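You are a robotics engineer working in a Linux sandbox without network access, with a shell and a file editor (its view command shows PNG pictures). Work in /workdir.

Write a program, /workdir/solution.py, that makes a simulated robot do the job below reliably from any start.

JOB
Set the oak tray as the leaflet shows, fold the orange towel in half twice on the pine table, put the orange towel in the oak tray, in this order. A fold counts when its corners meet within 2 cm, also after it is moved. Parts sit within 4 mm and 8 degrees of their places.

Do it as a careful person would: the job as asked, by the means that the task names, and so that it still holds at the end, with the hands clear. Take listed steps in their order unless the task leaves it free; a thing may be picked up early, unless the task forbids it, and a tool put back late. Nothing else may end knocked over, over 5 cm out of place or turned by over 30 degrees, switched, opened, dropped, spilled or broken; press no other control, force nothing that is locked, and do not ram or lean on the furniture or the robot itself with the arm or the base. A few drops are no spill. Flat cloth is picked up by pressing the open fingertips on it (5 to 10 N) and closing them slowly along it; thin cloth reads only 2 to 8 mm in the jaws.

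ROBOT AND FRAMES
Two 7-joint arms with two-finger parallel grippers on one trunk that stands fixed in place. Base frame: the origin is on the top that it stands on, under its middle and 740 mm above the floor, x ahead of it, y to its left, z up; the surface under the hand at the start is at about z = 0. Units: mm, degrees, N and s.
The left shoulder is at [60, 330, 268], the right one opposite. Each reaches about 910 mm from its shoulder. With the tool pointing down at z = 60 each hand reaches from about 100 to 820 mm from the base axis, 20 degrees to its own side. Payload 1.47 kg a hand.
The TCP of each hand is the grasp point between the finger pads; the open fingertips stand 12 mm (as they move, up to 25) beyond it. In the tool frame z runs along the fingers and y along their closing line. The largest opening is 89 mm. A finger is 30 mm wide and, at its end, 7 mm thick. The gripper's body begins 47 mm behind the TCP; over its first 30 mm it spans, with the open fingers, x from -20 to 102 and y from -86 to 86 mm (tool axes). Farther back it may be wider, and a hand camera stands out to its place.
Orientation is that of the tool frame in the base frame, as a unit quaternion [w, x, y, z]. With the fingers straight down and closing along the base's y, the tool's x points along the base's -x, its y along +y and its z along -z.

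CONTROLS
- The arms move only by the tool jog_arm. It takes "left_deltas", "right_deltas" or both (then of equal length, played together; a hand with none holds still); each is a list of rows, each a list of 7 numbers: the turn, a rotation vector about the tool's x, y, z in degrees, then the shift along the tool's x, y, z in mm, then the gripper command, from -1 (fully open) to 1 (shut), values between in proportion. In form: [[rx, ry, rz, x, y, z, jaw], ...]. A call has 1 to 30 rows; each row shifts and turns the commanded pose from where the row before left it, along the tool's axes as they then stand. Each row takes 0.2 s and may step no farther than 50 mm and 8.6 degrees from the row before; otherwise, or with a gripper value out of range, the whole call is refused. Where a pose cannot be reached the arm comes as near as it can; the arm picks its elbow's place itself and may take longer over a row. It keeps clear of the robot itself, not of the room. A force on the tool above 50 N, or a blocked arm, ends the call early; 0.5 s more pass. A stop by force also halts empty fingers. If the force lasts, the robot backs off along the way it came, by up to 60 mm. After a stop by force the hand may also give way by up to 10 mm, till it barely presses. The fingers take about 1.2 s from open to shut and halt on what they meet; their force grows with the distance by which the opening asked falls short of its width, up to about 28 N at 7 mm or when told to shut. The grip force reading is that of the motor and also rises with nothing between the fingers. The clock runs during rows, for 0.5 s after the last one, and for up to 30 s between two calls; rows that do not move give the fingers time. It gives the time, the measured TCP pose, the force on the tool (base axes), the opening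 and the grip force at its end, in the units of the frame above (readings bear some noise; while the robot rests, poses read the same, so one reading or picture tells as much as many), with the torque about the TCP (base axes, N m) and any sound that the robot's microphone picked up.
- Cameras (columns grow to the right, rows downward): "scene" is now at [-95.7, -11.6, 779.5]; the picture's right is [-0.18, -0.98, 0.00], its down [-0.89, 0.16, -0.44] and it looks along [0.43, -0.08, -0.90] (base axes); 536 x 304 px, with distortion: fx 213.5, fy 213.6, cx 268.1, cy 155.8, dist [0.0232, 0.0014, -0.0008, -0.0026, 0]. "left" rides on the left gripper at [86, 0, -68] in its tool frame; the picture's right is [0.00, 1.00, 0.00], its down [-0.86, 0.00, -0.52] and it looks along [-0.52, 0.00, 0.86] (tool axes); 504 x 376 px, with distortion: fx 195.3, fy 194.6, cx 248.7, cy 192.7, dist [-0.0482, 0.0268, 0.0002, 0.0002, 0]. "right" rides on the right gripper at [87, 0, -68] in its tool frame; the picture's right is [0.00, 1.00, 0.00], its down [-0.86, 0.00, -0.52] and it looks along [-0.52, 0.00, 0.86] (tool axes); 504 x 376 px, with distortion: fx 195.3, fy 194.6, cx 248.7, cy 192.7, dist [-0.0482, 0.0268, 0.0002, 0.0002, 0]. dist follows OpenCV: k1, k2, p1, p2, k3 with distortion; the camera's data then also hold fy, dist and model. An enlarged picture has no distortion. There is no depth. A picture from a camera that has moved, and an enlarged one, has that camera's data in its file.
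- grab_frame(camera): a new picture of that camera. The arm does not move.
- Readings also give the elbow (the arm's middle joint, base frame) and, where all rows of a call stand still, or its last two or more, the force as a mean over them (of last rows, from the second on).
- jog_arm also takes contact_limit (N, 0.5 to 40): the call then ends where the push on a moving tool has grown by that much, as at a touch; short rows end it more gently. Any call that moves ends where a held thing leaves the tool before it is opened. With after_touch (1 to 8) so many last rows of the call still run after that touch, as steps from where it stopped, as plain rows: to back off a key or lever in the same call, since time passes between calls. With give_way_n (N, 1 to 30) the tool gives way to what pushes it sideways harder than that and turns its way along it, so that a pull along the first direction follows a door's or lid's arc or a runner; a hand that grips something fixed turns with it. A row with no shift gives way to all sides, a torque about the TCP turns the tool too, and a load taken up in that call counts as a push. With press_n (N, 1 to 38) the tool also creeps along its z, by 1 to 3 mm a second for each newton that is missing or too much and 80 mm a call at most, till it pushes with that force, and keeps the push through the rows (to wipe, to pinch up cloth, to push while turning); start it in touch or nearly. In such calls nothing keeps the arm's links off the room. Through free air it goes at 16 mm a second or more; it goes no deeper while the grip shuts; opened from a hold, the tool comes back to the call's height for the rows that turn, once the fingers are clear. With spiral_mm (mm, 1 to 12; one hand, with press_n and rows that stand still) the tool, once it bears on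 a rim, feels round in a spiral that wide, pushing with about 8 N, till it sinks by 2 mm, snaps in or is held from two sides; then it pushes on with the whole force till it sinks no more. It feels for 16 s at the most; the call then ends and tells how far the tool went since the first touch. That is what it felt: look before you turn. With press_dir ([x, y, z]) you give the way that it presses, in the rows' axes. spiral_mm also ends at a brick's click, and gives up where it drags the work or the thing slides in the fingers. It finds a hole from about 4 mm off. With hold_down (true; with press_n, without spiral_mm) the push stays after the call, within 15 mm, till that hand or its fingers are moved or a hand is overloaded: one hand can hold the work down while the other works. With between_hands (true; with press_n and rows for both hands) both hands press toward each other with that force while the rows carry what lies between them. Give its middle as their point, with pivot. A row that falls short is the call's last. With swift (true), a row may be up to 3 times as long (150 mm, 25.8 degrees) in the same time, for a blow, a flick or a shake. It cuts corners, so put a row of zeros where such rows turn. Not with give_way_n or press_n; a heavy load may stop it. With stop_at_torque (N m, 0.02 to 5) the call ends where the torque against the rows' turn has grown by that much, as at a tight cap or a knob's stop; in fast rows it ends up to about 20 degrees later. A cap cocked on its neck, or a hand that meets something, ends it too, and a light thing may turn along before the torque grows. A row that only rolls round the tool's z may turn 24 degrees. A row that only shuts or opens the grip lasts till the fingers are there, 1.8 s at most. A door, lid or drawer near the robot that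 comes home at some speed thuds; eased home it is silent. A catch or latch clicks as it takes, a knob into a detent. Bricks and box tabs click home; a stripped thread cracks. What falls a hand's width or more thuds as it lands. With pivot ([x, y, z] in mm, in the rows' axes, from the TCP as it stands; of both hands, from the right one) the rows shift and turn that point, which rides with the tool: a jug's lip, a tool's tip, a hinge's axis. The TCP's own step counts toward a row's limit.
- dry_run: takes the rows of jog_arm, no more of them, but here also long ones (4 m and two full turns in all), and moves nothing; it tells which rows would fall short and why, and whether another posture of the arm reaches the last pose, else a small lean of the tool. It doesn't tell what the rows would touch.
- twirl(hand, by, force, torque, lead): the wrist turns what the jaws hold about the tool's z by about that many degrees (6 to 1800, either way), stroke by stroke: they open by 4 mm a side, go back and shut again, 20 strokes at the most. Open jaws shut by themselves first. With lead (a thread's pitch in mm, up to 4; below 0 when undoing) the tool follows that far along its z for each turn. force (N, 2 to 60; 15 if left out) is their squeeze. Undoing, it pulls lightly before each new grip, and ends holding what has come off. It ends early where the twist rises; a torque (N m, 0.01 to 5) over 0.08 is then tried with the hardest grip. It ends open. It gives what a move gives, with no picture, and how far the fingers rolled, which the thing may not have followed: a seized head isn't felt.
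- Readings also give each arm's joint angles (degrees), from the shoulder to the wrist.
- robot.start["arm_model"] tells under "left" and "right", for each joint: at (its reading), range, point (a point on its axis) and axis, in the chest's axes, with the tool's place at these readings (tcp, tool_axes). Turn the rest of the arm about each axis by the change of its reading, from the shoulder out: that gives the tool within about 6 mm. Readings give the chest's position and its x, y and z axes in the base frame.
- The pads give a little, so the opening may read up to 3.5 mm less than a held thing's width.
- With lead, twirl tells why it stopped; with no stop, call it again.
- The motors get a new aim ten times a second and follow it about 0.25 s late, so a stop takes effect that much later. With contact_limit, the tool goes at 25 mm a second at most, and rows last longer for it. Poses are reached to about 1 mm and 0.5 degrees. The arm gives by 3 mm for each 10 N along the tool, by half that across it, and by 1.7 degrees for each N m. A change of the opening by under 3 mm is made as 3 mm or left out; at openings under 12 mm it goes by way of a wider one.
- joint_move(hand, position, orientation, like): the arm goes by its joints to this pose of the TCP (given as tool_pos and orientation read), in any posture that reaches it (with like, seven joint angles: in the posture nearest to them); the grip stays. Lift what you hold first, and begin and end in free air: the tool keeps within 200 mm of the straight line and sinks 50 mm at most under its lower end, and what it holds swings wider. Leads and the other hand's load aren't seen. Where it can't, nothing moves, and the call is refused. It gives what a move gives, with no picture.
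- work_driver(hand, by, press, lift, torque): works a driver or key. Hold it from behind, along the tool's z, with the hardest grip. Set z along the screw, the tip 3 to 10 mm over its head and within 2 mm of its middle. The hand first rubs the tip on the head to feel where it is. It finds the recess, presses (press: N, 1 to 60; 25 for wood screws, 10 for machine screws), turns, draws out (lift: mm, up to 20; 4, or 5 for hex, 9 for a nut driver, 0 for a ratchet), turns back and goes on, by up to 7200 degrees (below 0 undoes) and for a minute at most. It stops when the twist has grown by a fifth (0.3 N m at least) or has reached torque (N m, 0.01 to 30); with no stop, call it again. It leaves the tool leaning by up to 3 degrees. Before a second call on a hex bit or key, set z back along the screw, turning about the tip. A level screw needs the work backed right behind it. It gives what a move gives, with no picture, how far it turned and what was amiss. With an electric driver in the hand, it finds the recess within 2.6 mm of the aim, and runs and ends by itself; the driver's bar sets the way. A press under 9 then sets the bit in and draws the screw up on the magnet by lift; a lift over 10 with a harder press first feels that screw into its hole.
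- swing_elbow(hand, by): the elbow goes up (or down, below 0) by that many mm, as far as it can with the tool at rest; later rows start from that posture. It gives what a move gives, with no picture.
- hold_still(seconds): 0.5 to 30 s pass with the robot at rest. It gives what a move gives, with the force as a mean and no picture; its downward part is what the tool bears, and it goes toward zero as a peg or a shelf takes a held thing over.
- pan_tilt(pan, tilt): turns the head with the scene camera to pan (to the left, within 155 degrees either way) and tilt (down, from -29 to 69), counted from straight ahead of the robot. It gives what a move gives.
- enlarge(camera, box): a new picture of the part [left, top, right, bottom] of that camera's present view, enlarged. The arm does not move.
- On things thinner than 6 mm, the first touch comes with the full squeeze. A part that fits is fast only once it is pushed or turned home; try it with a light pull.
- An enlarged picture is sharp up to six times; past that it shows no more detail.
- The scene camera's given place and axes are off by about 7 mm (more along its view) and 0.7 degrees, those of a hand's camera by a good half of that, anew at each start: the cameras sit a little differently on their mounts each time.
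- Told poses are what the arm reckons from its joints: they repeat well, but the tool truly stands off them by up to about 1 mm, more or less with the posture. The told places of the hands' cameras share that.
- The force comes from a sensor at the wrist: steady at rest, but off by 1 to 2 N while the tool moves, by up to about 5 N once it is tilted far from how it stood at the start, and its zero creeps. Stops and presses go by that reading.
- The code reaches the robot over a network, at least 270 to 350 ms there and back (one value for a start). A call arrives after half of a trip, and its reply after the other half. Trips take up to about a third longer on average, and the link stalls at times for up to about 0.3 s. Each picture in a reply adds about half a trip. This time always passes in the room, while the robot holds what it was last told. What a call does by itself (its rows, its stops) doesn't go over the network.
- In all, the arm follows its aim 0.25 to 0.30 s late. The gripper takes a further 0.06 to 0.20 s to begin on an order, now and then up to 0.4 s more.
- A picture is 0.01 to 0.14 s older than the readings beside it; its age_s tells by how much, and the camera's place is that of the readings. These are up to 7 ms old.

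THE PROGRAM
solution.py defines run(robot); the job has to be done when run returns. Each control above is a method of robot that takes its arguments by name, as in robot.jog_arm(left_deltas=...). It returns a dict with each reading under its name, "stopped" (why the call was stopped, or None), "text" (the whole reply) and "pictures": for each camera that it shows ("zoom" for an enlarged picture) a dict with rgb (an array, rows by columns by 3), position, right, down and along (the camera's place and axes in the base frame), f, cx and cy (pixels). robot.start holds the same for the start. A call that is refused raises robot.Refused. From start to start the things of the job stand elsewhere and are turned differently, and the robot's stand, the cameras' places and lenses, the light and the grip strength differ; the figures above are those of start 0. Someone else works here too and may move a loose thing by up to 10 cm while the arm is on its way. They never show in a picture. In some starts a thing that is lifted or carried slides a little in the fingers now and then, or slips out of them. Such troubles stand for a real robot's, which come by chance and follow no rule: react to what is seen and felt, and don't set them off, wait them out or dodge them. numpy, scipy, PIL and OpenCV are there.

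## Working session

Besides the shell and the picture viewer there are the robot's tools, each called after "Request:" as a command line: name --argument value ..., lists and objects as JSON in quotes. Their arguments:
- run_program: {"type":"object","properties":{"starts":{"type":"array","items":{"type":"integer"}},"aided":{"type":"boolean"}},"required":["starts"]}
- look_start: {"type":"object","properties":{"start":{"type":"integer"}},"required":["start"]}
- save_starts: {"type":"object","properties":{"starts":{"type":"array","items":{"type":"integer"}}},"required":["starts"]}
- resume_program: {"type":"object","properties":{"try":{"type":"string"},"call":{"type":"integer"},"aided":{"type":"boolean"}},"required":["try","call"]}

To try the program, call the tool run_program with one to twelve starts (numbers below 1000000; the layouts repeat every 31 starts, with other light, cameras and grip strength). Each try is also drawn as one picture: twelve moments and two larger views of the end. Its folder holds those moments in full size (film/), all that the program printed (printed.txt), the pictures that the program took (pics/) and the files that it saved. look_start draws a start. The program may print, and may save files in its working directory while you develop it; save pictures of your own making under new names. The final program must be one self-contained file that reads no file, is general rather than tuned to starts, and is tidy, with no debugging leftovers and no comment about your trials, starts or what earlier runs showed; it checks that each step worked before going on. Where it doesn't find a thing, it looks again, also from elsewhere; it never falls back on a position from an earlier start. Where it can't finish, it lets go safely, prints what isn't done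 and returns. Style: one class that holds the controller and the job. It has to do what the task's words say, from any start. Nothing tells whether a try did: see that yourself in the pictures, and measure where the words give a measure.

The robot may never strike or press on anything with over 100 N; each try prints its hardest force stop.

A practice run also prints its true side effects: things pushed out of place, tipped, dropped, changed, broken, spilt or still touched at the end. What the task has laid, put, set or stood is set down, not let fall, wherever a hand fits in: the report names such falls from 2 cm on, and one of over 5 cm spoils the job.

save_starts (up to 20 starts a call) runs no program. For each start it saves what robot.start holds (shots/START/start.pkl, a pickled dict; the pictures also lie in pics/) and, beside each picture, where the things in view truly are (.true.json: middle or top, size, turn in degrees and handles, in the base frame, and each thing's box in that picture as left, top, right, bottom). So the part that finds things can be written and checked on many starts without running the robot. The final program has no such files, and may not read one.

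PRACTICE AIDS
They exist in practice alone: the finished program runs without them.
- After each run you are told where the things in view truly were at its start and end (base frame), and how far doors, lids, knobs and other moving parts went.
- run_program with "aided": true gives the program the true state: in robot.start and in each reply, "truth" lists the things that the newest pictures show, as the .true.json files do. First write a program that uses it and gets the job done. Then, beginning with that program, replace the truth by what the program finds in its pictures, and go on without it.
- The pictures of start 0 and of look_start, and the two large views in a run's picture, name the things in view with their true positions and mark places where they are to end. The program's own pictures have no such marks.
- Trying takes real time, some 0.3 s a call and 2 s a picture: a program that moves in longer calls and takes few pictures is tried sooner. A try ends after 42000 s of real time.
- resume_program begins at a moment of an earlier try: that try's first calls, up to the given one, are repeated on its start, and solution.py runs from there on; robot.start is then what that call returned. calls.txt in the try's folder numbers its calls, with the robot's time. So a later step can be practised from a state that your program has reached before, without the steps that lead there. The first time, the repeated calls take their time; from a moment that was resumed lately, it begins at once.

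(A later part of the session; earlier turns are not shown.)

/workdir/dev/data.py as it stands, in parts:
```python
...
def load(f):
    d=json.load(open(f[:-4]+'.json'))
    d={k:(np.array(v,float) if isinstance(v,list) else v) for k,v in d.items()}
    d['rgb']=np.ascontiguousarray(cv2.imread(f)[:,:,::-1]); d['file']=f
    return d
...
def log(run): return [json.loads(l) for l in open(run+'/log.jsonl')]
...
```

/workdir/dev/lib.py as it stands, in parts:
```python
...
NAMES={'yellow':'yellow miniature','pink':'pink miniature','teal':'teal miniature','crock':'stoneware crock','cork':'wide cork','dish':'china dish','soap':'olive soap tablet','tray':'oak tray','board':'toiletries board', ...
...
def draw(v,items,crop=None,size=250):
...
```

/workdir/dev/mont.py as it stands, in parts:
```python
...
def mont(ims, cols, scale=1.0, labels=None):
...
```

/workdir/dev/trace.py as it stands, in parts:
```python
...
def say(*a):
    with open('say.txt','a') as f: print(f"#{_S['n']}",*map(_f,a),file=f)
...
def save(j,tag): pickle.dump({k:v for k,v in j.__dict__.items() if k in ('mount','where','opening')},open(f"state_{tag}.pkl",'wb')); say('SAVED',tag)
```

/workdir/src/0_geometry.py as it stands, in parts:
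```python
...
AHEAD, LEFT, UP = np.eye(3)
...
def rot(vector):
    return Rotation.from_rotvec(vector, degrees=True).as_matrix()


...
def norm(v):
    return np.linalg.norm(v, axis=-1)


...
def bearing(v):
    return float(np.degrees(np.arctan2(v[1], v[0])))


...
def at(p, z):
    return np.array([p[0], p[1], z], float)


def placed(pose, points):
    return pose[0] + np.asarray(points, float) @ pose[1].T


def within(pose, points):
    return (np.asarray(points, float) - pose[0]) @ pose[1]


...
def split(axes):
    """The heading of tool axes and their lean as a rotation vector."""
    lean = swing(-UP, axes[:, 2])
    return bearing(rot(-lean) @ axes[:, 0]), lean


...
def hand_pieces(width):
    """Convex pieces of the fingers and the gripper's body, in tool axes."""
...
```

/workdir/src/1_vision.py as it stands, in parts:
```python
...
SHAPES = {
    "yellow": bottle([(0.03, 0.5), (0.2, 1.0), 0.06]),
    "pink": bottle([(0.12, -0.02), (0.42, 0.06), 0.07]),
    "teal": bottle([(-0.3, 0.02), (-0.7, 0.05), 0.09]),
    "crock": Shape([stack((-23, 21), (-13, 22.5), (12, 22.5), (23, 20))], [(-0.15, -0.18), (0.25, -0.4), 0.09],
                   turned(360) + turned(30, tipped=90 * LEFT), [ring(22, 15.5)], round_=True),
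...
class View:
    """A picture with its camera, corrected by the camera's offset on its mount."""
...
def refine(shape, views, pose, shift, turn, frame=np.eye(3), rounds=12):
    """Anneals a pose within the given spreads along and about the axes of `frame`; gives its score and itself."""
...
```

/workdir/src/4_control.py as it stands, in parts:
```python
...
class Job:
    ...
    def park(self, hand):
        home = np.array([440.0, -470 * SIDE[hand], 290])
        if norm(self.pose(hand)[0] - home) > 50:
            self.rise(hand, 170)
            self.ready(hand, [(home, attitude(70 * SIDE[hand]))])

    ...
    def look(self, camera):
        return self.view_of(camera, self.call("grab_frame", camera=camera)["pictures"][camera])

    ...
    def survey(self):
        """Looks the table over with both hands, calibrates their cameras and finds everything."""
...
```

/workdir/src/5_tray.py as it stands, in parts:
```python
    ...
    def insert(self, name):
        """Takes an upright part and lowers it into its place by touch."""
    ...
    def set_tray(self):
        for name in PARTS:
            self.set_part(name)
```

```bash
cd /workdir; cat src/5_tray.py dev/trace.py dev/m_tray.py dev/mk.sh dev/show.sh
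```

```text
    # ------------------------------------------------------------ setting the tray

    def seat(self, name):
        """The pose in which a part is to end."""
        if name in self.HOLDER:
            holder = self.where[self.HOLDER[name]]
            return holder[0] + self.SEAT_HEIGHT[name] * UP, rot(UP * bearing(holder[1][:, 0]))
        height = TRAY_FLOOR + SHAPES[name].rest_height(np.eye(3))
        return compose(self.where["tray"], (at(WELLS[name], height), np.eye(3)))

    def seated(self, name):
        off, turn = compose(inverse(self.seat(name)), self.where[name])
        aligned = SHAPES[name].round or abs(wrap(bearing(turn[:, 0]), 180)) < 6
        return norm(off[:2]) < 3.5 and abs(off[2]) < 4 and aligned

    def holds(self, name, pitches):
        """Ways to take a part: the tool's pose in the part's frame, and the part's width between the fingers."""
        shape, axes = SHAPES[name], self.where[name][1]
        level = bearing(axes[2]) if shape.round else 0
        for yaw, pitch in itertools.product(range(0, 360, 15 if shape.round else 90), pitches):
            tool = attitude(level + yaw) @ rot(LEFT * pitch)
            width = np.ptp(shape.points @ tool[:, 1])
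            if width < 65 and abs(axes[2] @ tool[:, 1]) < (0.45 if axes[2, 2] > 0.7 else 0.2):
                yield (self.GRIP_HEIGHT[name] * UP - (tip_length(width) - 6) * tool[:, 2], tool), width

    def route(self, grasp, target):
        """Over a part, down to it, up over everything, across and down."""
        return [(at(grasp[0] - 50 * grasp[1][:, 2], 160), grasp[1]), (grasp[0] - 50 * grasp[1][:, 2], grasp[1]), grasp,
                (at(grasp[0], 150), grasp[1]), (at(target[0], 150), target[1]), target]

    def choose(self, name, hands, pitches, goals):
        """The hand, hold and goal with the most room for the fingers and the arm at both ends."""
        options = []
        for hold, width in self.holds(name, pitches):
            grasp = compose(self.where[name], hold)
            gap = min(self.clearance(placed(grasp, hand_cloud(w)), [name]) for w in (width, width + 16))
            options.append((min(gap, 10) - abs(wrap(split(grasp[1])[0] - 20)) / 90, gap, hold, width, grasp))
        trials = []
        for merit, gap, hold, width, grasp in sorted(options, key=lambda option: -option[0])[:8]:
            ranked = []
            for rank, goal in enumerate(goals):
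                cloud = placed(compose(goal, hold), hand_cloud(width + 12))
                end_gap = self.clearance(cloud, [name, self.HOLDER.get(name, "tray")] if len(goals) < 3 else [name])
                ranked.append((merit + min(end_gap, 10) - rank / 100, min(gap, end_gap), hold, width, grasp, goal))
            trials += sorted(ranked, key=lambda trial: -trial[0])[:8]
        best = None
        for _, gap, hold, width, grasp, goal in sorted(trials, key=lambda trial: -trial[0]):
            for hand in hands:
                if best is None or min(3 * gap, 8) > best[0]:
                    room = min(self.plan(hand, self.route(grasp, compose(goal, hold)))[0], 3 * gap, 8)
                    if best is None or room > best[0]:
                        best = room, hand, hold, width, goal
        if best is None or best[0] < -15:
            raise Setback(f"there is no room to take the {name}")
        return best[1:]

    def in_hand(self, hand, name, held):
        """How a held part sits in the tool's frame, as the hand's camera sees it."""
        tool = self.pose(hand)
        view = self.close_up(hand, placed(tool, held[0]), 55)
        pose = refine(SHAPES[name], [view], compose(tool, held), [3, 0.5, 3], [0, 7, 0], tool[1], 16)[1]
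        return compose(inverse(tool), pose)

    def fetch(self, name, hand, hold, width, goal):
        """Takes a part and brings it over its goal; gives the hold that the hand then has on it."""
        shape = SHAPES[name]
        route = self.route(compose(self.where[name], hold), compose(goal, hold))
        self.park(other(hand))
        self.opening[hand] = width + 16
        self.ready(hand, route)
        for stage in route[1:3]:
            view = self.close_up(hand, self.where[name][0], 65)
            score, pose = refine(shape, [view], self.where[name], [3, 3, 0], [0, 0, 4])
            if score < 0.35 or norm(pose[0] - self.where[name][0]) > 4:
                raise Setback(f"the {name} has moved")
            if self.move(hand, stage, **({"contact_limit": 5} if stage is route[2] else {})):
                raise Setback(f"the fingers met something on the way to the {name}")
        self.grip([hand], 0)
        if abs(self.width(hand) + 1.5 - width) > 5:
            raise Setback(f"the jaws did not get the {name}")
        self.move(hand, raised(route[2], 12), step=8)
        before = self.in_hand(hand, name, inverse(hold))
        self.move(hand, *route[3:5], raised(route[5], 40), step=30)
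        after = self.in_hand(hand, name, before)
        if norm(after[0] - before[0]) < 1.5 and angle_between(after[1][:, 2], before[1][:, 2]) < 4:
            return hold
        return inverse(compose(compose(after, inverse(before)), inverse(hold)))

    def let_go(self, hand, extra=12):
        self.grip([hand], self.width(hand) + extra)
        position, axes = self.pose(hand)
        self.move(hand, (position - 45 * axes[:, 2], axes), (at(position - 45 * axes[:, 2], 160), axes), step=25)

    def stand_up(self, name):
        """Stands a part upright on a free spot of the table, where the right hand can take it."""
        height = SHAPES[name].rest_height(np.eye(3))
        spots = sorted(box(range(420, 640, 20), range(-200, 200, 20), [5]), key=lambda p: norm(p - [440, 0, 0]))
        room = [min(self.clearance(p + ring(8, 25), [name]), 15) for p in spots]
        goals = [(at(spots[i], height), axes) for i in np.argsort(-np.array(room), kind="stable")[:12:2] for axes in turned(45)]
        pitches = (0,) if self.where[name][1][2, 2] > 0.7 else (-65, -45, -35, 35, 45, 65)
        hand, hold, width, goal = self.choose(name, ("right", "left"), pitches, goals)
        target = compose(goal, self.fetch(name, hand, hold, width, goal))
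        self.move(hand, raised(target, 12), step=15)
        self.move(hand, raised(target, -6), contact_limit=3, step=3)
        self.where[name] = goal
        self.let_go(hand, 20)

    def insert(self, name):
        """Takes an upright part and lowers it into its place by touch."""
        holder = self.HOLDER.get(name, "tray")
        hold = next(self.holds(name, [0]))[0]
        goals = [compose(self.seat(name), (np.zeros(3), axes)) for axes in turned(30 if SHAPES[name].round else 180)]
        hand, hold, width, goal = self.choose(name, ["right"], [0], goals)
        turn = self.seat(name)[1].T @ goal[1]
        hold = self.fetch(name, hand, hold, width, goal)
        view = self.close_up(hand, goal[0], 130 if holder == "tray" else 70)
        view.hide(placed(compose(self.pose(hand), inverse(hold)), SHAPES[name].points))
        score, pose = refine(SHAPES[holder], [view], self.where[holder], [2, 2, 0], [0, 0, 0.5])
        target = compose(compose(self.seat(name), (np.zeros(3), turn)), hold)
        self.move(hand, raised(target, 26 if name == "soap" else 18), step=12)
        self.move(hand, raised(target, -3), contact_limit=3, step=2.5)
        short = self.pose(hand)[0][2] - target[0][2]
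        if short > (14 if name == "soap" else 4):
            self.call("jog_arm", **{hand + "_deltas": [[0] * 6 + [1]] * 3}, press_n=6, spiral_mm=4)
        self.where[name] = compose(self.pose(hand), inverse(hold))
        self.let_go(hand)

    def set_part(self, name):
        for _ in range(8):
            try:
                self.inspect(self.HOLDER.get(name, "tray"))
                self.inspect(name)
                if self.seated(name):
                    return
                if self.where[name][1][2, 2] < 0.7 or norm((self.where[name][0] - SHOULDER["right"])[:2]) > 690:
                    self.stand_up(name)
                else:
                    self.insert(name)
            except Setback as setback:
                print(f"{name}: {setback}")
                for hand in SIDE:
                    if self.opening[hand] == 0:
                        self.let_go(hand)
        raise Setback(f"the {name} is not in its place")

    def set_tray(self):
        for name in PARTS:
            self.set_part(name)


# ---- dev-only tracing
import json, time, pickle, os, traceback
_N={'yellow':'yellow miniature','pink':'pink miniature','teal':'teal miniature','crock':'stoneware crock','cork':'wide cork','dish':'china dish','soap':'olive soap tablet','tray':'oak tray','board':'toiletries board','leaflet':'oak tray leaflet'}
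_S={'job':None,'truth':{},'n':0,'depth':0}
def _f(a):
    if isinstance(a,tuple) and len(a)==2 and getattr(a[1],'shape',0)==(3,3): return f"({_f(a[0])} y{bearing(a[1][:,0]):.0f} t{angle_between(a[1][:,2],UP):.0f})"
    if isinstance(a,np.ndarray): return '['+','.join(_f(x) for x in a)+']' if a.size<13 else '..'
    if isinstance(a,(list,tuple)): return '['+','.join(_f(x) for x in a)+']' if len(a)<8 else '..'
    if isinstance(a,dict): return '{'+','.join(f'{k}:{_f(x)}' for k,x in a.items())+'}'
    if isinstance(a,(float,np.floating)): return ('%.2f'%a if abs(a)<1 else '%.1f'%a if abs(a)<30 else '%.0f'%a).replace('0.','.',abs(a)<1)
    return str(a) if isinstance(a,(str,int,bool,np.bool_,np.integer,type(None))) else '_'
def say(*a):
    with open('say.txt','a') as f: print(f"#{_S['n']}",*map(_f,a),file=f)
def _err(name,pose):
    t=_S['truth'].get(_N[name])
    return t and ('err',(pose[0]-t['centre'])[:2+(name in PARTS)].round(1),'' if SHAPES[name].round else wrap(bearing(pose[1][:,0])-t['yaw'],90),t['tilt'])
def towel(tag=''):
    t=_S['truth'].get('orange towel')
    if t: k=np.array(t['own_corners']); say('TOWEL',tag,k.astype(int),t['lies_open'],'top',int(t['top_z']),'d',[int(norm(k[i]-k[j])) for i,j in ((0,1),(1,2),(2,3),(3,0),(0,2),(1,3))]); return k
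_call=Job.call
def _logged(self,name,**kw):
    _S['job']=self
    try: r=_call(self,name,**kw)
    except self.robot.Refused as e: _S['n']+=1; say('REFUSED',name,str(e)[:200]); raise
    _S['n']+=1
    _S['truth'].update({t['name']:t for t in r.get('truth',[]) if 'top' not in t})
    with open('log.jsonl','a') as f: f.write(json.dumps({'call':name,'n':_S['n'],'camera':kw.get('camera'),'mount':self.mount,**{k:v for k,v in r.items() if k not in ('pictures','text')}},default=lambda a:a.tolist())+'\n')
    extra=[l[:130] for l in r['text'].split('\n') if not l.startswith(('time_s','left_','right_','chest','head pan','taken','hardest','stops so')) and 'joints allow' not in l and 'times; it' not in l and 'as much as was asked' not in l]
    if extra: say('TEXT',name,extra)
    if 'contact_limit' in kw and r['stopped'] or 'press_n' in kw: h='left' if 'left_deltas' in kw else 'right'; say('touch',h[0],str(r[h+'_tool_pos']),r[h+'_force'])
    return r
Job.call=_logged
def _wrap(owner,name,after):
    fn=owner[name] if isinstance(owner,dict) else getattr(owner,name,None)
    if fn is None: return
    def w(*a,**k):
        _S['depth']+=isinstance(owner,dict)
        try: r=fn(*a,**k)
        finally: _S['depth']-=isinstance(owner,dict)
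        if not _S['depth']: after(r,*a)
        return r
    owner.__setitem__(name,w) if isinstance(owner,dict) else setattr(owner,name,w)
_name=lambda sh:[k for k,v in SHAPES.items() if v is sh][0]
def _draw(tag,sh,views,pose):
    v=views[-1]; im=v.rgb[:,:,::-1].copy(); im[v.clear==0]=im[v.clear==0]//4*3+np.uint8([60,0,0])
    for q in v.project(sh.outline(pose,v.pose[0],120)[0]): cv2.circle(im,tuple(int(x) for x in q*16),20,(0,0,255),-1,cv2.LINE_AA,4)
    cv2.imwrite(f"o{_S['n']:03d}_{tag}_{_name(sh)}.jpg",im)
_wrap(globals(),'search',lambda r,n,v,a:(say('search',n,r[0],r[1],*(_err(n,r[1]) or ())),_draw('search',SHAPES[n],v,r[1])))
_wrap(globals(),'refine',lambda r,sh,v,p,*a:(say('refine',_name(sh),r[0],r[1][0]-p[0],angle_between(r[1][1][:,2],p[1][:,2]),*(_err(_name(sh),r[1]) or ())),_draw('refine',sh,v,r[1])))
_wrap(globals(),'calibrate',lambda r,v:say('calib',r))
_wrap(Job,'choose',lambda r,s,n,*a:say('choose',n,r[0],compose(s.where[n],r[1]),r[2],compose(r[3],r[1])))
_wrap(Job,'grip',lambda r,s,hs,w:w==0 and say('grip',*[(h[0],s.width(h),s.last[h+'_gripper_force']) for h in hs]))
_wrap(Job,'seated',lambda r,s,n:say('seated',n,r,compose(inverse(s.seat(n)),s.where[n])))
_ready=Job.ready
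def _r(self,hand,path,sway=150):
    room,p=self.plan(hand,path,sway)
    if room<6: say('TIGHT',hand,room,path[0])
    _ready(self,hand,path,sway)
Job.ready=_r
_init=Setback.__init__
Setback.__init__=lambda self,m:(say('SETBACK',m[:110]),_init(self,m))[1]
def save(j,tag): pickle.dump({k:v for k,v in j.__dict__.items() if k in ('mount','where','opening')},open(f"state_{tag}.pkl",'wb')); say('SAVED',tag)
def run(robot):
    j = Job(robot); j.survey(); j.set_tray(); j.park('right'); j.park('left'); j.look('scene'); save(j,'tray')
#!/bin/bash
# mk.sh MAIN : dev build = src + trace + main
cd /workdir; cat src/[0-8]*.py dev/trace.py dev/$1.py > solution.py; python3 -m py_compile solution.py
#!/bin/bash
# show.sh RUN NLAST COLS SCALE
for d in /workdir/runs/$1_start*; do echo $d; grep -E "${5:-TOWEL [a-z]|TEXT|ready|grip|got}" $d/say.txt | cut -c1-170; done
python3 /workdir/dev/mont.py $3 $4 $(for d in /workdir/runs/$1_start*; do ls $d/pics/*.png | grep -v "${6:-scene}" | tail -$2; done)
```

```bash
cd /workdir; sed -i "s/replace('0.','.',abs(a)<1)/replace('0.','.',int(abs(a)<1))/" dev/trace.py
cat >> dev/trace.py <<'E'
def guarded(main):
    def run(robot):
        try: main(robot)
        except Exception: say('CRASH '+traceback.format_exc()[-700:])
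    return run
E
cat > dev/m_tray.py <<'E'
@guarded
def run(robot):
    j = Job(robot); j.survey(); j.set_tray(); j.park('right'); j.park('left'); j.look('scene'); save(j,'tray')
E
dev/mk.sh m_tray
```

```text
(no output)
```

Request:
run_program --starts '[57,74]' --aided true

```text
start 57: the program ran to its end; ended at 1068 s after 592 calls; force stops 0; side effects: none; picture: runs/031_start57/film.png
truly, at the start (base frame, mm): oak tray middle [572.0, -280.0, 12.0], turned 94.0 degrees; teal miniature middle [345.0, -9.0, 44.0], turned 90.0 degrees; pink miniature middle [334.0, 67.0, 44.0], turned -172.0 degrees; yellow miniature middle [408.0, 4.0, 36.0], turned -87.0 degrees; stoneware crock middle [328.0, -136.0, 31.0], turned -160.0 degrees; wide cork middle [397.0, -72.0, 15.0], turned 176.0 degrees; china dish middle [357.0, -378.0, 19.0], turned 119.0 degrees; olive soap tablet middle [345.0, -264.0, 19.0], turned 90.0 degrees; orange towel middle [610.0, 153.0, 20.0], its own corners [[618.0, 221.0, 3.0], [491.0, 137.0, 12.0], [665.0, 87.0, 3.0], [683.0, 190.0, 4.0]], 31% lying open; pine table top [340.0, -110.0, 0.0], turned -90.0 degrees; oak tray top [575.0, -318.0, 6.0], turned 94.0 degrees; toiletries board middle [345.0, -150.0, 4.0], turned 90.0 degrees; oak tray leaflet middle [175.0, -27.0, 133.0], turned 91.0 degrees
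truly, at the end (base frame, mm): oak tray middle [571.0, -280.0, 12.0], turned 94.0 degrees; teal miniature middle [535.0, -191.0, 42.0], turned -115.0 degrees; pink miniature middle [496.0, -194.0, 42.0], turned -22.0 degrees; yellow miniature middle [459.0, -197.0, 42.0], turned 9.0 degrees; stoneware crock middle [586.0, -189.0, 29.0], turned 6.0 degrees; wide cork middle [586.0, -189.0, 55.0], turned -59.0 degrees; china dish middle [357.0, -378.0, 19.0], turned 119.0 degrees; olive soap tablet middle [345.0, -264.0, 19.0], turned 90.0 degrees; orange towel middle [610.0, 153.0, 20.0], its own corners [[618.0, 221.0, 3.0], [491.0, 137.0, 12.0], [665.0, 87.0, 3.0], [683.0, 190.0, 4.0]], 31% lying open; pine table top [340.0, -110.0, 0.0], turned -90.0 degrees; oak tray top [573.0, -317.0, 6.0], turned 94.0 degrees; toiletries board middle [345.0, -150.0, 4.0], turned 90.0 degrees; oak tray leaflet middle [175.0, -27.0, 133.0], turned 91.0 degrees
crock: stopped in row 6 (right hand): the held thing left the tool; the commanded pose is now the measured one
cork: the crock is not to be seen
cork: the crock is not to be seen
cork: the crock is not to be seen
cork: the crock is not to be seen
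cork: the crock is not to be seen
cork: the crock is not to be seen
cork: the crock is not to be seen

start 74: the program ran to its end; ended at 230 s after 109 calls; force stops 0; side effects: none; picture: runs/031_start74/film.png
truly, at the start (base frame, mm): oak tray middle [573.0, -149.0, 12.0], turned 89.0 degrees; teal miniature middle [437.0, 41.0, 14.0], turned 88.0 degrees; pink miniature middle [372.0, 213.0, 14.0], turned -1.0 degrees; yellow miniature middle [345.0, 35.0, 44.0], turned 90.0 degrees; stoneware crock middle [345.0, -30.0, 31.0], turned 90.0 degrees; wide cork middle [418.0, 107.0, 11.0], turned -75.0 degrees; china dish middle [311.0, -276.0, 19.0], turned -45.0 degrees; olive soap tablet middle [312.0, -110.0, 19.0], turned -143.0 degrees; orange towel middle [633.0, 265.0, 23.0], its own corners [[617.0, 337.0, 3.0], [528.0, 230.0, 15.0], [718.0, 216.0, 3.0], [637.0, 337.0, 79.0]], 29% lying open; pine table top [340.0, -10.0, 0.0], turned -90.0 degrees; oak tray top [572.0, -187.0, 6.0], turned 89.0 degrees; toiletries board middle [345.0, -50.0, 4.0], turned 90.0 degrees; oak tray leaflet middle [168.0, 2.0, 133.0], turned 90.0 degrees; yellow t-shirt middle [606.0, -442.0, 31.0], its own corners (two of the hem, then the upper outer ends) [[574.0, -453.0, 9.0], [600.0, -460.0, 1.0], [664.0, -528.0, 1.0], [579.0, -342.0, 2.0]], the middle of its top edge [649.0, -425.0, 2.0], 22% lying open
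truly, at the end (base frame, mm): oak tray middle [573.0, -149.0, 12.0], turned 89.0 degrees; teal miniature middle [437.0, 41.0, 14.0], turned 88.0 degrees; pink miniature middle [372.0, 213.0, 14.0], turned -1.0 degrees; yellow miniature middle [468.0, -58.0, 42.0], turned -180.0 degrees; stoneware crock middle [345.0, -30.0, 31.0], turned 90.0 degrees; wide cork middle [418.0, 107.0, 11.0], turned -75.0 degrees; china dish middle [311.0, -276.0, 19.0], turned -45.0 degrees; olive soap tablet middle [312.0, -110.0, 19.0], turned -143.0 degrees; orange towel middle [633.0, 265.0, 23.0], its own corners [[617.0, 337.0, 3.0], [528.0, 230.0, 15.0], [718.0, 216.0, 3.0], [637.0, 337.0, 79.0]], 29% lying open; pine table top [340.0, -10.0, 0.0], turned -90.0 degrees; oak tray top [572.0, -187.0, 6.0], turned 89.0 degrees; toiletries board middle [345.0, -50.0, 4.0], turned 90.0 degrees; oak tray leaflet middle [168.0, 2.0, 133.0], turned 90.0 degrees
pink: the pink has moved
pink: a pose is out of reach
pink: a pose is out of reach
pink: a pose is out of reach
pink: a pose is out of reach
pink: a pose is out of reach
pink: a pose is out of reach
pink: a pose is out of reach
```

```bash
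cd /workdir; for d in runs/031*; do echo $d; wc -l $d/say.txt; head -70 $d/say.txt | cut -c1-190; done
```

```text
runs/031_start57
164 runs/031_start57/say.txt
#24 calib [-3.6,1.6,1.2,-.24,.15,.30]
#24 calib [-.02,-.15,4.4,-.42,.27,.09]
#24 search leaflet .34 ([175,-50,.00] y0 t0) err [.50,-22.6] -.50 0
#24 search tray .49 ([573,-283,.00] y94 t0) err [.90,-2.9] -.12 0
#24 search board .27 ([341,-152,.00] y-0 t0) err [-4.0,-1.9] -.23 0
#24 search yellow .56 ([409,3.2,36] y0 t0) err [.80,-.80,.10]  0
#24 search pink .49 ([335,66,44] y0 t0) err [1.1,-1.1,.20]  0
#24 search teal .49 ([346,-9.6,44] y0 t0) err [1.5,-.60,.30]  0
#24 search crock .58 ([329,-136,30] y0 t0) err [.90,-.30,-.60]  0
#24 search cork .49 ([398,-72,15.3] y-2 t27) err [.50,-.10,.30]  25
#24 search dish .45 ([360,-375,22.9] y120 t11) err [2.7,2.8,3.9] 1.1 10
#24 search soap .53 ([347,-264,21.1] y91 t0) err [2.1,.50,2.1] .88 0
#28 search tray .56 ([573,-283,.00] y94 t0) err [.50,-3.0] -.06 0
#32 search yellow .76 ([408,3.0,36] y0 t0) err [.40,-1.0,-.30]  0
#32 seated yellow False ([205,37,-6.3] y-94 t0)
#32 choose yellow right ([408,3.0,59] y15 t180) 29.0 ([459,-199,65] y109 t180)
#34 refine yellow .64 [-.00,.05,.00] .00 err [.40,-1.0,-.30]  0
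#36 refine yellow .64 [-.16,.22,.00] .00 err [.30,-.80,-.30]  0
#38 grip [r,28.8,27.9]
#40 refine yellow .67 [-5.0,-1.7,-4.2] 8.2 err [-4.1,-2.3,-4.3]  0
#42 refine yellow .72 [.34,-1.4,-.70] 3.2 err [3.2,-7.3,-5.6]  0
#43 refine tray .53 [-.51,.38,.00] .00 err [.00,-2.7] -.17 0
#45 touch r [459.7, -195.8, 65.5] [-.30,.20,.70]
#51 search tray .51 ([573,-283,.00] y94 t0) err [.70,-3.1] -.14 0
#55 search yellow .59 ([460,-199,43] y-0 t3) err [-.10,-.90,1.1]  0
#55 seated yellow True ([-.38,-.09,1.1] y-94 t3)
#59 search tray .51 ([573,-283,.00] y94 t0) err [.60,-3.1] -.12 0
#63 search pink .63 ([335,66,43] y0 t0) err [.60,-.90,-.80]  0
#63 seated pink False ([273,146,1.2] y-94 t0)
#63 choose pink right ([335,66,66] y30 t180) 28.9 ([498,-196,65] y-176 t180)
#66 refine pink .58 [-.03,.22,.00] .00 err [.60,-.70,-.80]  0
#68 refine pink .62 [-.06,.27,.00] .00 err [.60,-.60,-.80]  0
#70 grip [r,28.8,28.1]
#72 refine pink .56 [-5.1,-3.8,-4.3] 10.9 err [-5.5,-4.5,-5.3]  0
#74 refine pink .50 [-4.0,-.54,-1.3] 6.1 err [3.5,-.30,-3.5]  0
#75 refine tray .30 [-.07,1.6,.00] .00 err [.50,-1.6] -.03 0
#77 touch r [506.0, -194.4, 68.4] [-.60,.10,.50]
#83 search tray .48 ([573,-283,.00] y94 t0) err [.50,-3.0] -.09 0
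#87 search pink .68 ([497,-196,43] y0 t2) err [.20,-1.8,.60]  0
#87 seated pink True ([.13,1.2,.56] y-94 t2)
#91 search tray .48 ([572,-283,.00] y94 t0) err [.20,-2.9] -.17 0
#95 search teal .68 ([346,-9.4,44] y0 t0) err [.70,-.40,-.50]  0
#95 seated teal False ([196,179,1.5] y-94 t0)
#95 choose teal right ([346,-9.4,66] y15 t180) 29.0 ([537,-193,65] y169 t180)
#97 refine teal .62 [-.18,-.13,.00] .00 err [.50,-.60,-.50]  0
#99 refine teal .60 [-.28,-.31,.00] .00 err [.40,-.70,-.50]  0
#101 grip [r,28.8,27.3]
#103 refine teal .55 [2.2,.47,.87] 1.5 err [1.8,.20,.60]  1
#105 refine teal .59 [4.3,-.12,-2.7] 4.0 err [2.8,.40,-2.5]  0
#106 refine tray .23 [2.0,2.6,.00] .00 err [2.2,-.40] -.00 0
#108 touch r [531.3, -192.5, 75.2] [.80,-.10,.30]
#109 TEXT jog_arm [the right tool went since the first touch: [0.4, 0.2, -9.9],stopped in row 3 (right hand): it sank and bears again, or is held from two sides; the commanded pose is now th
#109 touch r [532.5, -192.3, 64.8] [-.60,.00,.90]
#115 search tray .43 ([571,-283,.00] y94 t0) err [.10,-2.9] .06 0
#119 search teal .58 ([534,-193,43] y-0 t3) err [-.90,-1.4,.70]  0
#119 seated teal True ([-.13,1.6,.70] y-94 t3)
#123 search tray .42 ([571,-283,.00] y94 t0) err [-.10,-2.7] -.09 0
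#127 search crock .67 ([328,-136,30] y0 t0) err [.50,-.10,-.80]  0
#127 seated crock False ([71,252,1.2] y-94 t0)
#127 choose crock right ([328,-136,54] y15 t180) 45 ([585,-190,52] y169 t180)
#129 refine crock .70 [.21,-.17,.00] .00 err [.70,-.20,-.80]  0
#131 refine crock .66 [.09,-.25,.00] .00 err [.60,-.30,-.80]  0
#133 grip [r,46,27.3]
#135 refine crock .62 [2.3,.57,3.2] .49 err [2.2,.20,1.5]  1
#136 TEXT jog_arm [stopped in row 6 (right hand): the held thing left the tool; the commanded pose is now the measured one]
#136 SETBACK stopped in row 6 (right hand): the held thing left the tool; the commanded pose is now the measured one
#142 search tray .43 ([571,-283,.00] y94 t0) err [-.20,-2.6] -.15 0
#146 search crock .67 ([323,-134,31] y0 t0) err [.60,-.00,-.20]  0
#146 seated crock False ([73,258,1.8] y-94 t0)
#146 choose crock right ([323,-134,54] y15 t180) 45 ([585,-189,52] y169 t180)
runs/031_start74
76 runs/031_start74/say.txt
#24 calib [-.35,-2.2,4.3,.30,-.43,-.18]
#24 calib [-2.0,.62,-.18,-.52,-.09,.18]
#24 search leaflet .44 ([171,2.2,.00] y-0 t0) err [3.0,.20] -.25 0
#24 search tray .47 ([575,-150,.00] y89 t0) err [2.0,-1.0] .41 0
#24 search board .33 ([343,-51,.00] y180 t0) err [-1.9,-.70] -.23 0
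#24 search yellow .33 ([347,36,42] y0 t0) err [1.6,.80,-1.9]  0
#24 search pink .40 ([374,212,14.4] y100 t90) err [2.3,-.50,.40]  90
#24 search teal .55 ([438,41,14.7] y0 t90) err [1.3,.30,.70]  90
#24 search crock .58 ([347,-29.4,28.8] y0 t0) err [2.1,.60,-2.2]  0
#24 search cork .35 ([419,108,9.8] y0 t0) err [1.1,1.0,-1.2]  0
#24 search dish .33 ([735,-668,39] y7 t20) err [424,-392,19.6] -38 9
#24 search soap .55 ([313,-109,16.4] y38 t0) err [1.4,.70,-2.6] .55 0
#28 search tray .50 ([574,-150,.00] y89 t0) err [1.0,-.80] -.06 0
#32 search yellow .49 ([346,35,42] y0 t0) err [1.1,.20,-2.4]  0
#32 seated yellow False ([89,124,-.41] y-89 t0)
#32 choose yellow right ([346,35,64] y0 t180) 28.9 ([469,-56,65] y89 t180)
#34 refine yellow .41 [-.04,-.35,.00] .00 err [1.1,-.10,-2.4]  0
#36 refine yellow .48 [-.34,-.44,.00] .00 err [.80,-.20,-2.4]  0
#38 grip [r,28.9,27.6]
#40 refine yellow .48 [-1.2,.13,-7.6] 6.0 err [.00,.40,-9.7]  0
#42 refine yellow .53 [.38,2.1,1.1] 1.8 err [1.1,1.0,-8.8]  0
#43 refine tray .61 [-1.4,1.1,.00] .00 err [-.30,.30] .04 0
#45 touch r [468.8, -58.8, 63.1] [-.30,-.20,.40]
#51 search tray .48 ([574,-150,.00] y89 t0) err [.60,-.60] -.23 0
#55 search yellow .48 ([468,-59,41] y0 t2) err [.20,-.60,-1.4]  0
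#55 seated yellow True ([-3.2,.28,-1.4] y-89 t2)
#59 search tray .47 ([573,-150,.00] y89 t0) err [.50,-.60] -.22 0
#63 search pink .70 ([373,214,12.3] y100 t90) err [.90,1.1,-1.7]  90
#63 seated pink False ([267,140,-29.7] y11 t90)
#63 choose pink left ([373,226,29.3] y89 t155) 28.9 ([503,40,48] y-0 t115)
#69 refine pink .73 [.55,-3.4,.00] .38 err [1.4,-2.3,-1.7]  90
#71 refine pink .76 [-.20,-4.5,.00] .91 err [.70,-3.4,-1.7]  90
#71 SETBACK the pink has moved
#78 search tray .51 ([574,-150,.00] y89 t0) err [.60,-.60] .03 0
#78 TIGHT right -24.4 ([397,210,150] y-10 t180)
#79 TEXT jog_arm [right hand out of reach, approached as far as the arm can: row 6 (row 6: joint 1 at its end (1 is at the shoulder); short by 33.0 ]
#79 SETBACK a pose is out of reach
#83 search tray .49 ([573,-149,.00] y89 t0) err [-.40,-.00] -.22 0
#83 TIGHT right -26.6 ([381,238,150] y70 t180)
#84 TEXT jog_arm [right hand out of reach, approached as far as the arm can: row 6 (row 6: joint 1 at its end (1 is at the shoulder); short by 18.0 ]
#84 SETBACK a pose is out of reach
#88 search tray .51 ([573,-149,.00] y89 t0) err [.20,-.30] -.13 0
#88 TIGHT right -22.1 ([397,210,150] y-10 t180)
#89 TEXT jog_arm [right hand out of reach, approached as far as the arm can: row 6 (row 6: joint 1 at its end (1 is at the shoulder); short by 33.0 ]
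#89 SETBACK a pose is out of reach
#93 search tray .51 ([573,-149,.00] y89 t0) err [-.10,-.20] -.17 0
#93 TIGHT right -26.7 ([381,238,150] y70 t180)
#94 TEXT jog_arm [right hand out of reach, approached as far as the arm can: row 6 (row 6: joint 1 at its end (1 is at the shoulder); short by 18.0 ]
#94 SETBACK a pose is out of reach
#98 search tray .48 ([573,-149,.00] y89 t0) err [-.40,-.20] -.22 0
#98 TIGHT right -21.1 ([397,210,150] y-10 t180)
#99 TEXT jog_arm [right hand out of reach, approached as far as the arm can: row 6 (row 6: joint 1 at its end (1 is at the shoulder); short by 36.0 ]
#99 SETBACK a pose is out of reach
#103 search tray .50 ([573,-149,.00] y89 t0) err [-.10,-.00] -.18 0
#103 TIGHT right -26.7 ([381,238,150] y70 t180)
#104 TEXT jog_arm [right hand out of reach, approached as far as the arm can: row 6 (row 6: joint 1 at its end (1 is at the shoulder); short by 19.0 ]
#104 SETBACK a pose is out of reach
#108 search tray .50 ([573,-149,.00] y89 t0) err [-.40,.10] -.29 0
#108 TIGHT right -21.3 ([397,210,150] y-10 t180)
#109 TEXT jog_arm [right hand out of reach, approached as far as the arm can: row 6 (row 6: joint 1 at its end (1 is at the shoulder); short by 36.0 ]
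#109 SETBACK a pose is out of reach
#109 SETBACK the pink is not in its place
#109 CRASH Traceback (most recent call last):
  File "solution.py", line 949, in run
    try: main(robot)
         ~~~~^^^^^^^
  File "solution.py", line 954, in run
    j = Job(robot); j.survey(); j.set_tray(); j.park('right'); j.park('left'); j.look('scene'); save(j,'tray')
                                ~~~~~~~~~~^^
  File "solution.py", line 882, in set_tray
```

```bash
cd /workdir; sed -n 71,110p runs/031_start57/say.txt | cut -c1-150; cat dev/mont.py; d=runs/031_start57; python3 dev/mont.py 3 0.6 $d/o028* $d/o040* $d/o042* $d/o043* $d/o072* $d/o074* $d/o106* $d/o135* $d/o034*
```

```text
#149 refine crock .68 [.06,-.13,.00] .00 err [.60,-.10,-.20]  0
#151 refine crock .66 [-.24,-.11,.00] .00 err [.30,-.10,-.20]  0
#153 grip [r,45,27.7]
#155 refine crock .61 [1.0,-.07,1.1] 1.1 err [1.9,-.20,1.6]  1
#157 refine crock .57 [.27,.19,-2.1] 3.3 err [-1.3,.60,-.20]  1
#158 refine tray .17 [1.1,2.0,.00] .00 err [.80,-.60] -.08 0
#160 touch r [585.6, -190.5, 53.7] [-.50,.00,.70]
#166 search tray .36 ([571,-283,.00] y94 t0) err [-.00,-2.8] .00 0
#170 search crock .63 ([583,-190,28.9] y-0 t4) err [-.90,-1.4,-.10]  0
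#170 seated crock True ([-.70,1.4,-.09] y-94 t4)
#174 search crock .63 ([583,-190,29.0] y-0 t4) err [-.70,-1.2,.00]  0
#178 search cork .51 ([398,-72,14.8] y-2 t23) err [.70,-.10,-.20]  25
#178 seated cork False ([-186,118,-37] y-2 t23)
#178 choose cork right ([408,-70,38] y28 t157) 38 ([583,-190,78] y148 t180)
#180 refine cork .50 [.08,-.09,.00] 1.2 err [.80,-.20,-.20]  25
#182 refine cork .45 [-.36,-.29,.00] .73 err [.40,-.40,-.20]  25
#184 grip [r,37,28.0]
#186 refine cork .41 [-2.6,-1.3,-1.9] 3.2 err [-2.5,-1.6,-2.0]  25
#188 refine cork .38 [-1.5,.60,2.7] .30 err [.70,-.50,-1.2]  5
#189 refine crock .51 [2.9,-.45,.00] .01 err [2.2,-1.7,.00]  0
#191 touch r [584.9, -190.1, 82.4] [-.60,.10,.30]
#192 TEXT jog_arm [the right tool went since the first touch: [3.2, -0.1, -0.8]]
#192 touch r [588.6, -190.2, 81.2] [-.10,4.7,3.2]
#198 search crock .28 ([576,-181,29.2] y150 t90) err [-10.0,8.4,.20]  0
#202 search crock .28 ([576,-182,29.2] y150 t90) err [-10.2,7.3,.20]  0
#215 search crock .19 ([581,-196,16.3] y30 t90) err [-5.2,-7.1,-12.7]  0
#219 search crock .30 ([577,-182,36] y-41 t107) err [-9.5,6.8,6.9]  0
#232 search crock .22 ([586,-189,29.2] y0 t0) err [-.40,-.30,.20]  0
#237 search crock .31 ([582,-197,18.3] y30 t90) err [-4.2,-7.6,-10.7]  0
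#250 search crock .19 ([581,-195,16.1] y30 t90) err [-4.9,-5.9,-12.9]  0
#250 SETBACK the crock is not to be seen
#254 search crock .26 ([576,-182,31] y150 t90) err [-9.6,7.3,2.3]  0
#258 search crock .28 ([586,-193,37] y120 t90) err [-.00,-3.6,7.8]  0
#271 search crock .22 ([589,-191,14.5] y30 t90) err [3.0,-1.7,-14.5]  0
#276 search crock .32 ([582,-195,20.6] y30 t90) err [-4.1,-6.3,-8.4]  0
#289 search crock .23 ([586,-190,33] y0 t0) err [.30,-1.0,4.1]  0
#293 search crock .31 ([583,-196,21.0] y-120 t90) err [-3.1,-6.9,-8.0]  0
#307 search crock .23 ([586,-190,35] y0 t0) err [.00,-.60,5.5]  0
#307 SETBACK the crock is not to be seen
#312 search crock .28 ([581,-194,21.4] y-180 t90) err [-5.1,-4.8,-7.6]  0
import sys, cv2, numpy as np
def mont(ims, cols, scale=1.0, labels=None):
    ims=[cv2.imread(i) if isinstance(i,str) else i for i in ims]
    ims=[cv2.cvtColor(i,cv2.COLOR_GRAY2BGR) if i.ndim==2 else i for i in ims]
    ims=[cv2.resize(i,None,fx=scale,fy=scale,interpolation=cv2.INTER_AREA if scale<1 else cv2.INTER_CUBIC) for i in ims]
    h=max(i.shape[0] for i in ims); w=max(i.shape[1] for i in ims)
    rows=(len(ims)+cols-1)//cols
    out=np.zeros((rows*h,cols*w,3),np.uint8)
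    for k,i in enumerate(ims):
        y,x=k//cols*h,k%cols*w
        out[y:y+i.shape[0],x:x+i.shape[1]]=i
        if labels: 
            cv2.putText(out,str(labels[k]),(x+3,y+13),0,.42,(0,0,0),3); cv2.putText(out,str(labels[k]),(x+3,y+13),0,.42,(0,255,0),1)
    return out
if __name__=='__main__':
    fs=sys.argv[3:]
    cv2.imwrite('/workdir/tmp/v.png',mont(fs,int(sys.argv[1]),float(sys.argv[2]),[f.split('start')[-1].replace('/pics','').replace('.png','') for f in fs]))
```

View /workdir/tmp/v.png

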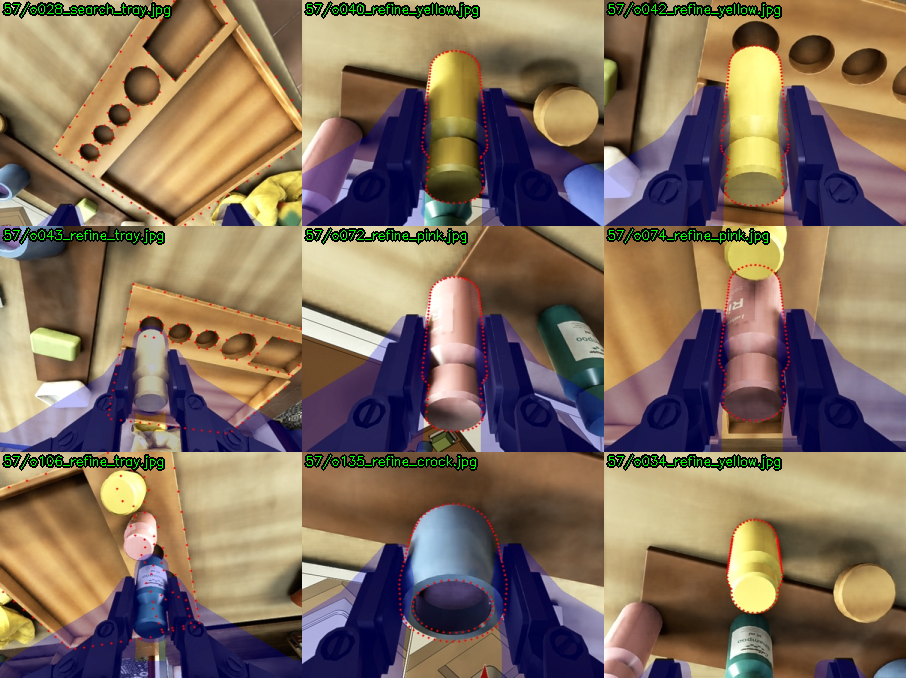

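```bash
cd /workdir; cat dev/lib.py dev/data.py; cat > tmp/h1.py <<'E'
import sys,json,glob; sys.path.insert(0,'dev')
from lib import *
for d in sorted(glob.glob('runs/%s_*'%sys.argv[1])):
  print(d)
  for l in open(d+'/log.jsonl'):
    r=json.loads(l)
    for h in ('left','right'):
      if r.get(h+'_gripper_force',0)>15 and r[h+'_width']>15:
        w,*v=r[h+'_orientation']; P=(np.array(r[h+'_tool_pos']),Rotation.from_quat([*v,w]).as_matrix())
        for t in r.get('truth',[]):
            if 'centre' in t and norm(np.array(t['centre'])-placed(P,[0,0,22]))<22: print(r['n'],r['call'],t['name'][:10],'z',P[0][2],within(P,t['centre']).round(1),t.get('tilt'),r[h+'_width'])
E
python3 tmp/h1.py 031 | grep -v enlarge
```

```text
import sys, glob, json, pickle, time
sys.path.insert(0,'/workdir/dev')
from data import *
for _f in sorted(glob.glob('/workdir/src/[0-9]*.py')): exec(compile(open(_f).read(),_f,'exec'))
np.set_printoptions(precision=1,suppress=True,linewidth=200)
NAMES={'yellow':'yellow miniature','pink':'pink miniature','teal':'teal miniature','crock':'stoneware crock','cork':'wide cork','dish':'china dish','soap':'olive soap tablet','tray':'oak tray','board':'toiletries board','leaflet':'oak tray leaflet'}
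CAM=(np.array([86.5,0,-68]),np.array([[0,1,0],[-.856,0,-.517],[-.517,0,.856]]).T)
def view(p,x,full=None,width=88.8):
    q=full or p; tool=compose((q['position'],np.c_[q['right'],q['down'],q['along']]),inverse(CAM))
    return View(p,x,[placed(tool,k) for k in hand_pieces(width)])
def draw(v,items,crop=None,size=250):
    im=v.rgb[:,:,::-1].copy(); im[v.clear==0]=im[v.clear==0]//2+np.uint8([100,0,0]); o=np.zeros(2); k=1
    if crop is not None:
        c=v.project(crop[0]); r=norm(v.project(crop[0]+crop[1]*v.pose[1][:,0])-c); k=size/2/r; o=c-r
        im=cv2.warpAffine(im,np.array([[k,0,-k*o[0]],[0,k,-k*o[1]]]),(size,size),flags=cv2.INTER_CUBIC)
    for sh,pose in items:
        for q in (v.project(sh.outline(pose,v.pose[0],70)[0])-o)*k: cv2.circle(im,tuple(np.int32(q*16)),14,(0,0,255),-1,cv2.LINE_AA,4)
    return im
import sys, glob, json, os
sys.path.insert(0,'/workdir/dev')
import numpy as np, cv2
from mont import mont
def load(f):
    d=json.load(open(f[:-4]+'.json'))
    d={k:(np.array(v,float) if isinstance(v,list) else v) for k,v in d.items()}
    d['rgb']=np.ascontiguousarray(cv2.imread(f)[:,:,::-1]); d['file']=f
    return d
def pics(run,cam='*'): return [load(f) for f in sorted(glob.glob(f'{run}/pics/*_{cam}.png'))]
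def log(run): return [json.loads(l) for l in open(run+'/log.jsonl')]
def start_truth(n):
    T={}
    for c in ('scene','left','right'):
        for t in json.load(open(f'/workdir/shots/{n%31}/pics/000_{c}.true.json'))['things']:
            T[t['name']+('T' if 'top' in t else '')]=t
    return TTraceback (most recent call last):
  File "/workdir/tmp/h1.py", line 2, in <module>
    from lib import *
  File "/workdir/dev/lib.py", line 4, in <module>
    for _f in sorted(glob.glob('/workdir/src/[0-9]*.py')): exec(compile(open(_f).read(),_f,'exec'))
                                                                ~~~~~~~^^^^^^^^^^^^^^^^^^^^^^^^^^^
  File "/workdir/src/5_tray.py", line 4
    def seat(self, name):
IndentationError: unexpected indent
```

```bash
cd /workdir; python3 - <<'E'
s=open('dev/lib.py').read()
s=s.replace("for _f in sorted(glob.glob('/workdir/src/[0-9]*.py')): exec(compile(open(_f).read(),_f,'exec'))","open('/workdir/tmp/all.py','w').write(''.join(open(_f).read() for _f in sorted(glob.glob('/workdir/src/[0-9]*.py'))))\nexec(compile(open('/workdir/tmp/all.py').read(),'/workdir/tmp/all.py','exec'))")
open('dev/lib.py','w').write(s)
E
python3 tmp/h1.py 031
```

```text
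runs/031_start57
38 jog_arm yellow min z 58.8 [ 0.2 -0.6 22.8] 0 28.8
39 jog_arm yellow min z 70.7 [-0.7 -0.8 22.7] 0 28.8
41 jog_arm yellow min z 105.1 [ 0.   0.2 23.1] 0 28.8
44 jog_arm yellow min z 83.2 [ 0.4  0.4 22.2] 3 28.8
45 jog_arm yellow min z 65.5 [ 1.   0.3 22.5] 3 28.8
70 jog_arm pink minia z 65.6 [ 0.2 -0.4 21.6] 0 28.8
71 jog_arm pink minia z 77.8 [ 0.7 -0.4 21.8] 0 28.8
73 jog_arm pink minia z 103.9 [ 1.3 -0.  24.9] 0 28.8
76 jog_arm pink minia z 83.8 [ 1.5  0.  25.1] 6 28.8
77 jog_arm pink minia z 68.4 [ 1.1  0.7 25.7] 6 28.8
101 jog_arm teal minia z 66.0 [-0.8 -0.3 22. ] 0 28.8
102 jog_arm teal minia z 78.6 [-0.5 -0.4 22.6] 1 28.8
104 jog_arm teal minia z 105.1 [ 0.6 -0.1 22.1] 0 28.8
107 jog_arm teal minia z 85.7 [ 1.1  0.9 21.7] 4 28.8
108 jog_arm teal minia z 75.2 [ 0.2  0.7 22.3] 4 28.8
109 jog_arm teal minia z 64.8 [-0.1  0.7 21.8] 3 28.8
133 jog_arm stoneware  z 53.4 [-0.8 -0.2 22.4] 0 45.6
134 jog_arm stoneware  z 65.7 [-0.7 -0.5 22.7] 1 45.6
153 jog_arm stoneware  z 54.6 [-0.7 -0.4 23.6] 0 44.9
154 jog_arm stoneware  z 65.9 [-0.8 -0.4 23.9] 1 44.9
156 jog_arm stoneware  z 93.2 [-0.6  0.2 23.2] 1 44.9
159 jog_arm stoneware  z 72.3 [-0.4  0.1 23.3] 3 44.9
160 jog_arm stoneware  z 53.7 [-0.7  0.4 23.7] 3 44.9
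184 jog_arm wide cork z 38.1 [-0.5 -0.6 25.3] 24 36.8
185 jog_arm wide cork z 50.5 [ 0.  -0.3 25.6] 25 36.8
187 jog_arm wide cork z 117.7 [ 0.5 -0.  24.7] 5 36.8
190 jog_arm wide cork z 93.1 [ 0.8  0.4 25.1] 6 36.8
191 jog_arm wide cork z 82.4 [ 0.   0.2 25.4] 6 36.8
192 jog_arm wide cork z 81.2 [ 0.3  0.9 25.2] 4 36.4
runs/031_start74
38 jog_arm yellow min z 64.7 [-1.2  0.5 20.7] 0 28.9
39 jog_arm yellow min z 76.8 [-1.2  0.2 20.8] 0 28.9
41 jog_arm yellow min z 104.6 [-0.1 -0.8 20.6] 0 28.9
44 jog_arm yellow min z 81.9 [-1.1 -1.2 20.9] 2 28.9
45 jog_arm yellow min z 63.1 [-0.9 -0.8 21.1] 2 28.9
```

```bash
cd /workdir; ls runs/031_start57/pics | sed -n 30,44p | tr '\n' ' '; cat >> dev/lib.py <<'E'
class Run:
    def __init__(s,d):
        s.d=d if d.startswith('runs') else 'runs/'+d; s.log={r['n']:r for r in log(s.d)}
        fs=[f for f in sorted(glob.glob(s.d+'/pics/*.png')) if not f.split('/')[-1].startswith('000_')]
        ns=[n for n,r in s.log.items() if r['call'] in ('grab_frame','enlarge')]
        s.files=dict(zip(ns,fs))
    def state(s,n): return [r for k,r in s.log.items() if k<=n and 'left_tool_pos' in r][-1]
    def pose(s,n,h):
        r=s.state(n); w,*v=r[h+'_orientation']; return np.array(r[h+'_tool_pos']),Rotation.from_quat([*v,w]).as_matrix()
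    def view(s,n,mount=None):
        c=s.log[n]['camera']; m=np.array(s.log[max(s.log)]['mount'][c]) if mount is None else mount
        return View(load(s.files[n]),m,[placed(s.pose(n,c),k) for k in hand_pieces(s.state(n)[c+'_width'])] if c!='scene' else [])
    def truth(s,n,name):
        return [t for k,r in s.log.items() if k<=n for t in r.get('truth',[]) if t['name']==NAMES.get(name,name) and 'top' not in t][-1]
E
cat > tmp/t1.py <<'E'
import sys; sys.path.insert(0,'dev')
from lib import *
ims=[]
for d in ('031_start57','031_start74'):
    R=Run(d); vs=[R.view(26),R.view(28)]; t=R.truth(28,'tray'); P=(at(t['centre'],0),rot(UP*t['yaw']))
    print(t)
    for sh in ([3,3,0],[3,3,3]):
        s,p=refine(SHAPES['tray'],vs,P,sh,[0,0,1],rounds=20); print(s,p[0]-P[0],bearing(p[1][:,0])-t['yaw'])
    ims+=[draw(v,[(SHAPES['tray'],P)]*1) for v in vs]
cv2.imwrite('tmp/v.png',mont(ims,2,1.3))
E
python3 tmp/t1.py
```

```text
020_right.png 023_left.json 023_left.png 024_right.json 024_right.png 026_left.json 026_left.png 027_right.json 027_right.png 030_zoom.json 030_zoom.png 032_zoom.json 032_zoom.png 035_zoom.json 035_zoom.png {'name': 'oak tray', 'centre': [572.0, -280.0, 12.0], 'size': [270.0, 280.0, 24.0], 'yaw': 94.0, 'tilt': 0, 'foot_top_z': [0.0, 24.0]}
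0.5605167301077592 [ 0.5 -3.   0. ] -0.06613634635094456
0.5785666999063993 [ 0.2 -2.7 -1.9] -0.14488609510165418
{'name': 'oak tray', 'centre': [573.0, -149.0, 12.0], 'size': [270.0, 280.0, 24.0], 'yaw': 89.0, 'tilt': 0, 'foot_top_z': [0.0, 24.0]}
0.49549711744246944 [ 0.8 -0.8  0. ] -0.09141874549364104
0.5873961022067629 [ 1.2 -0.6 -3.5] 0.05547997797070536
```

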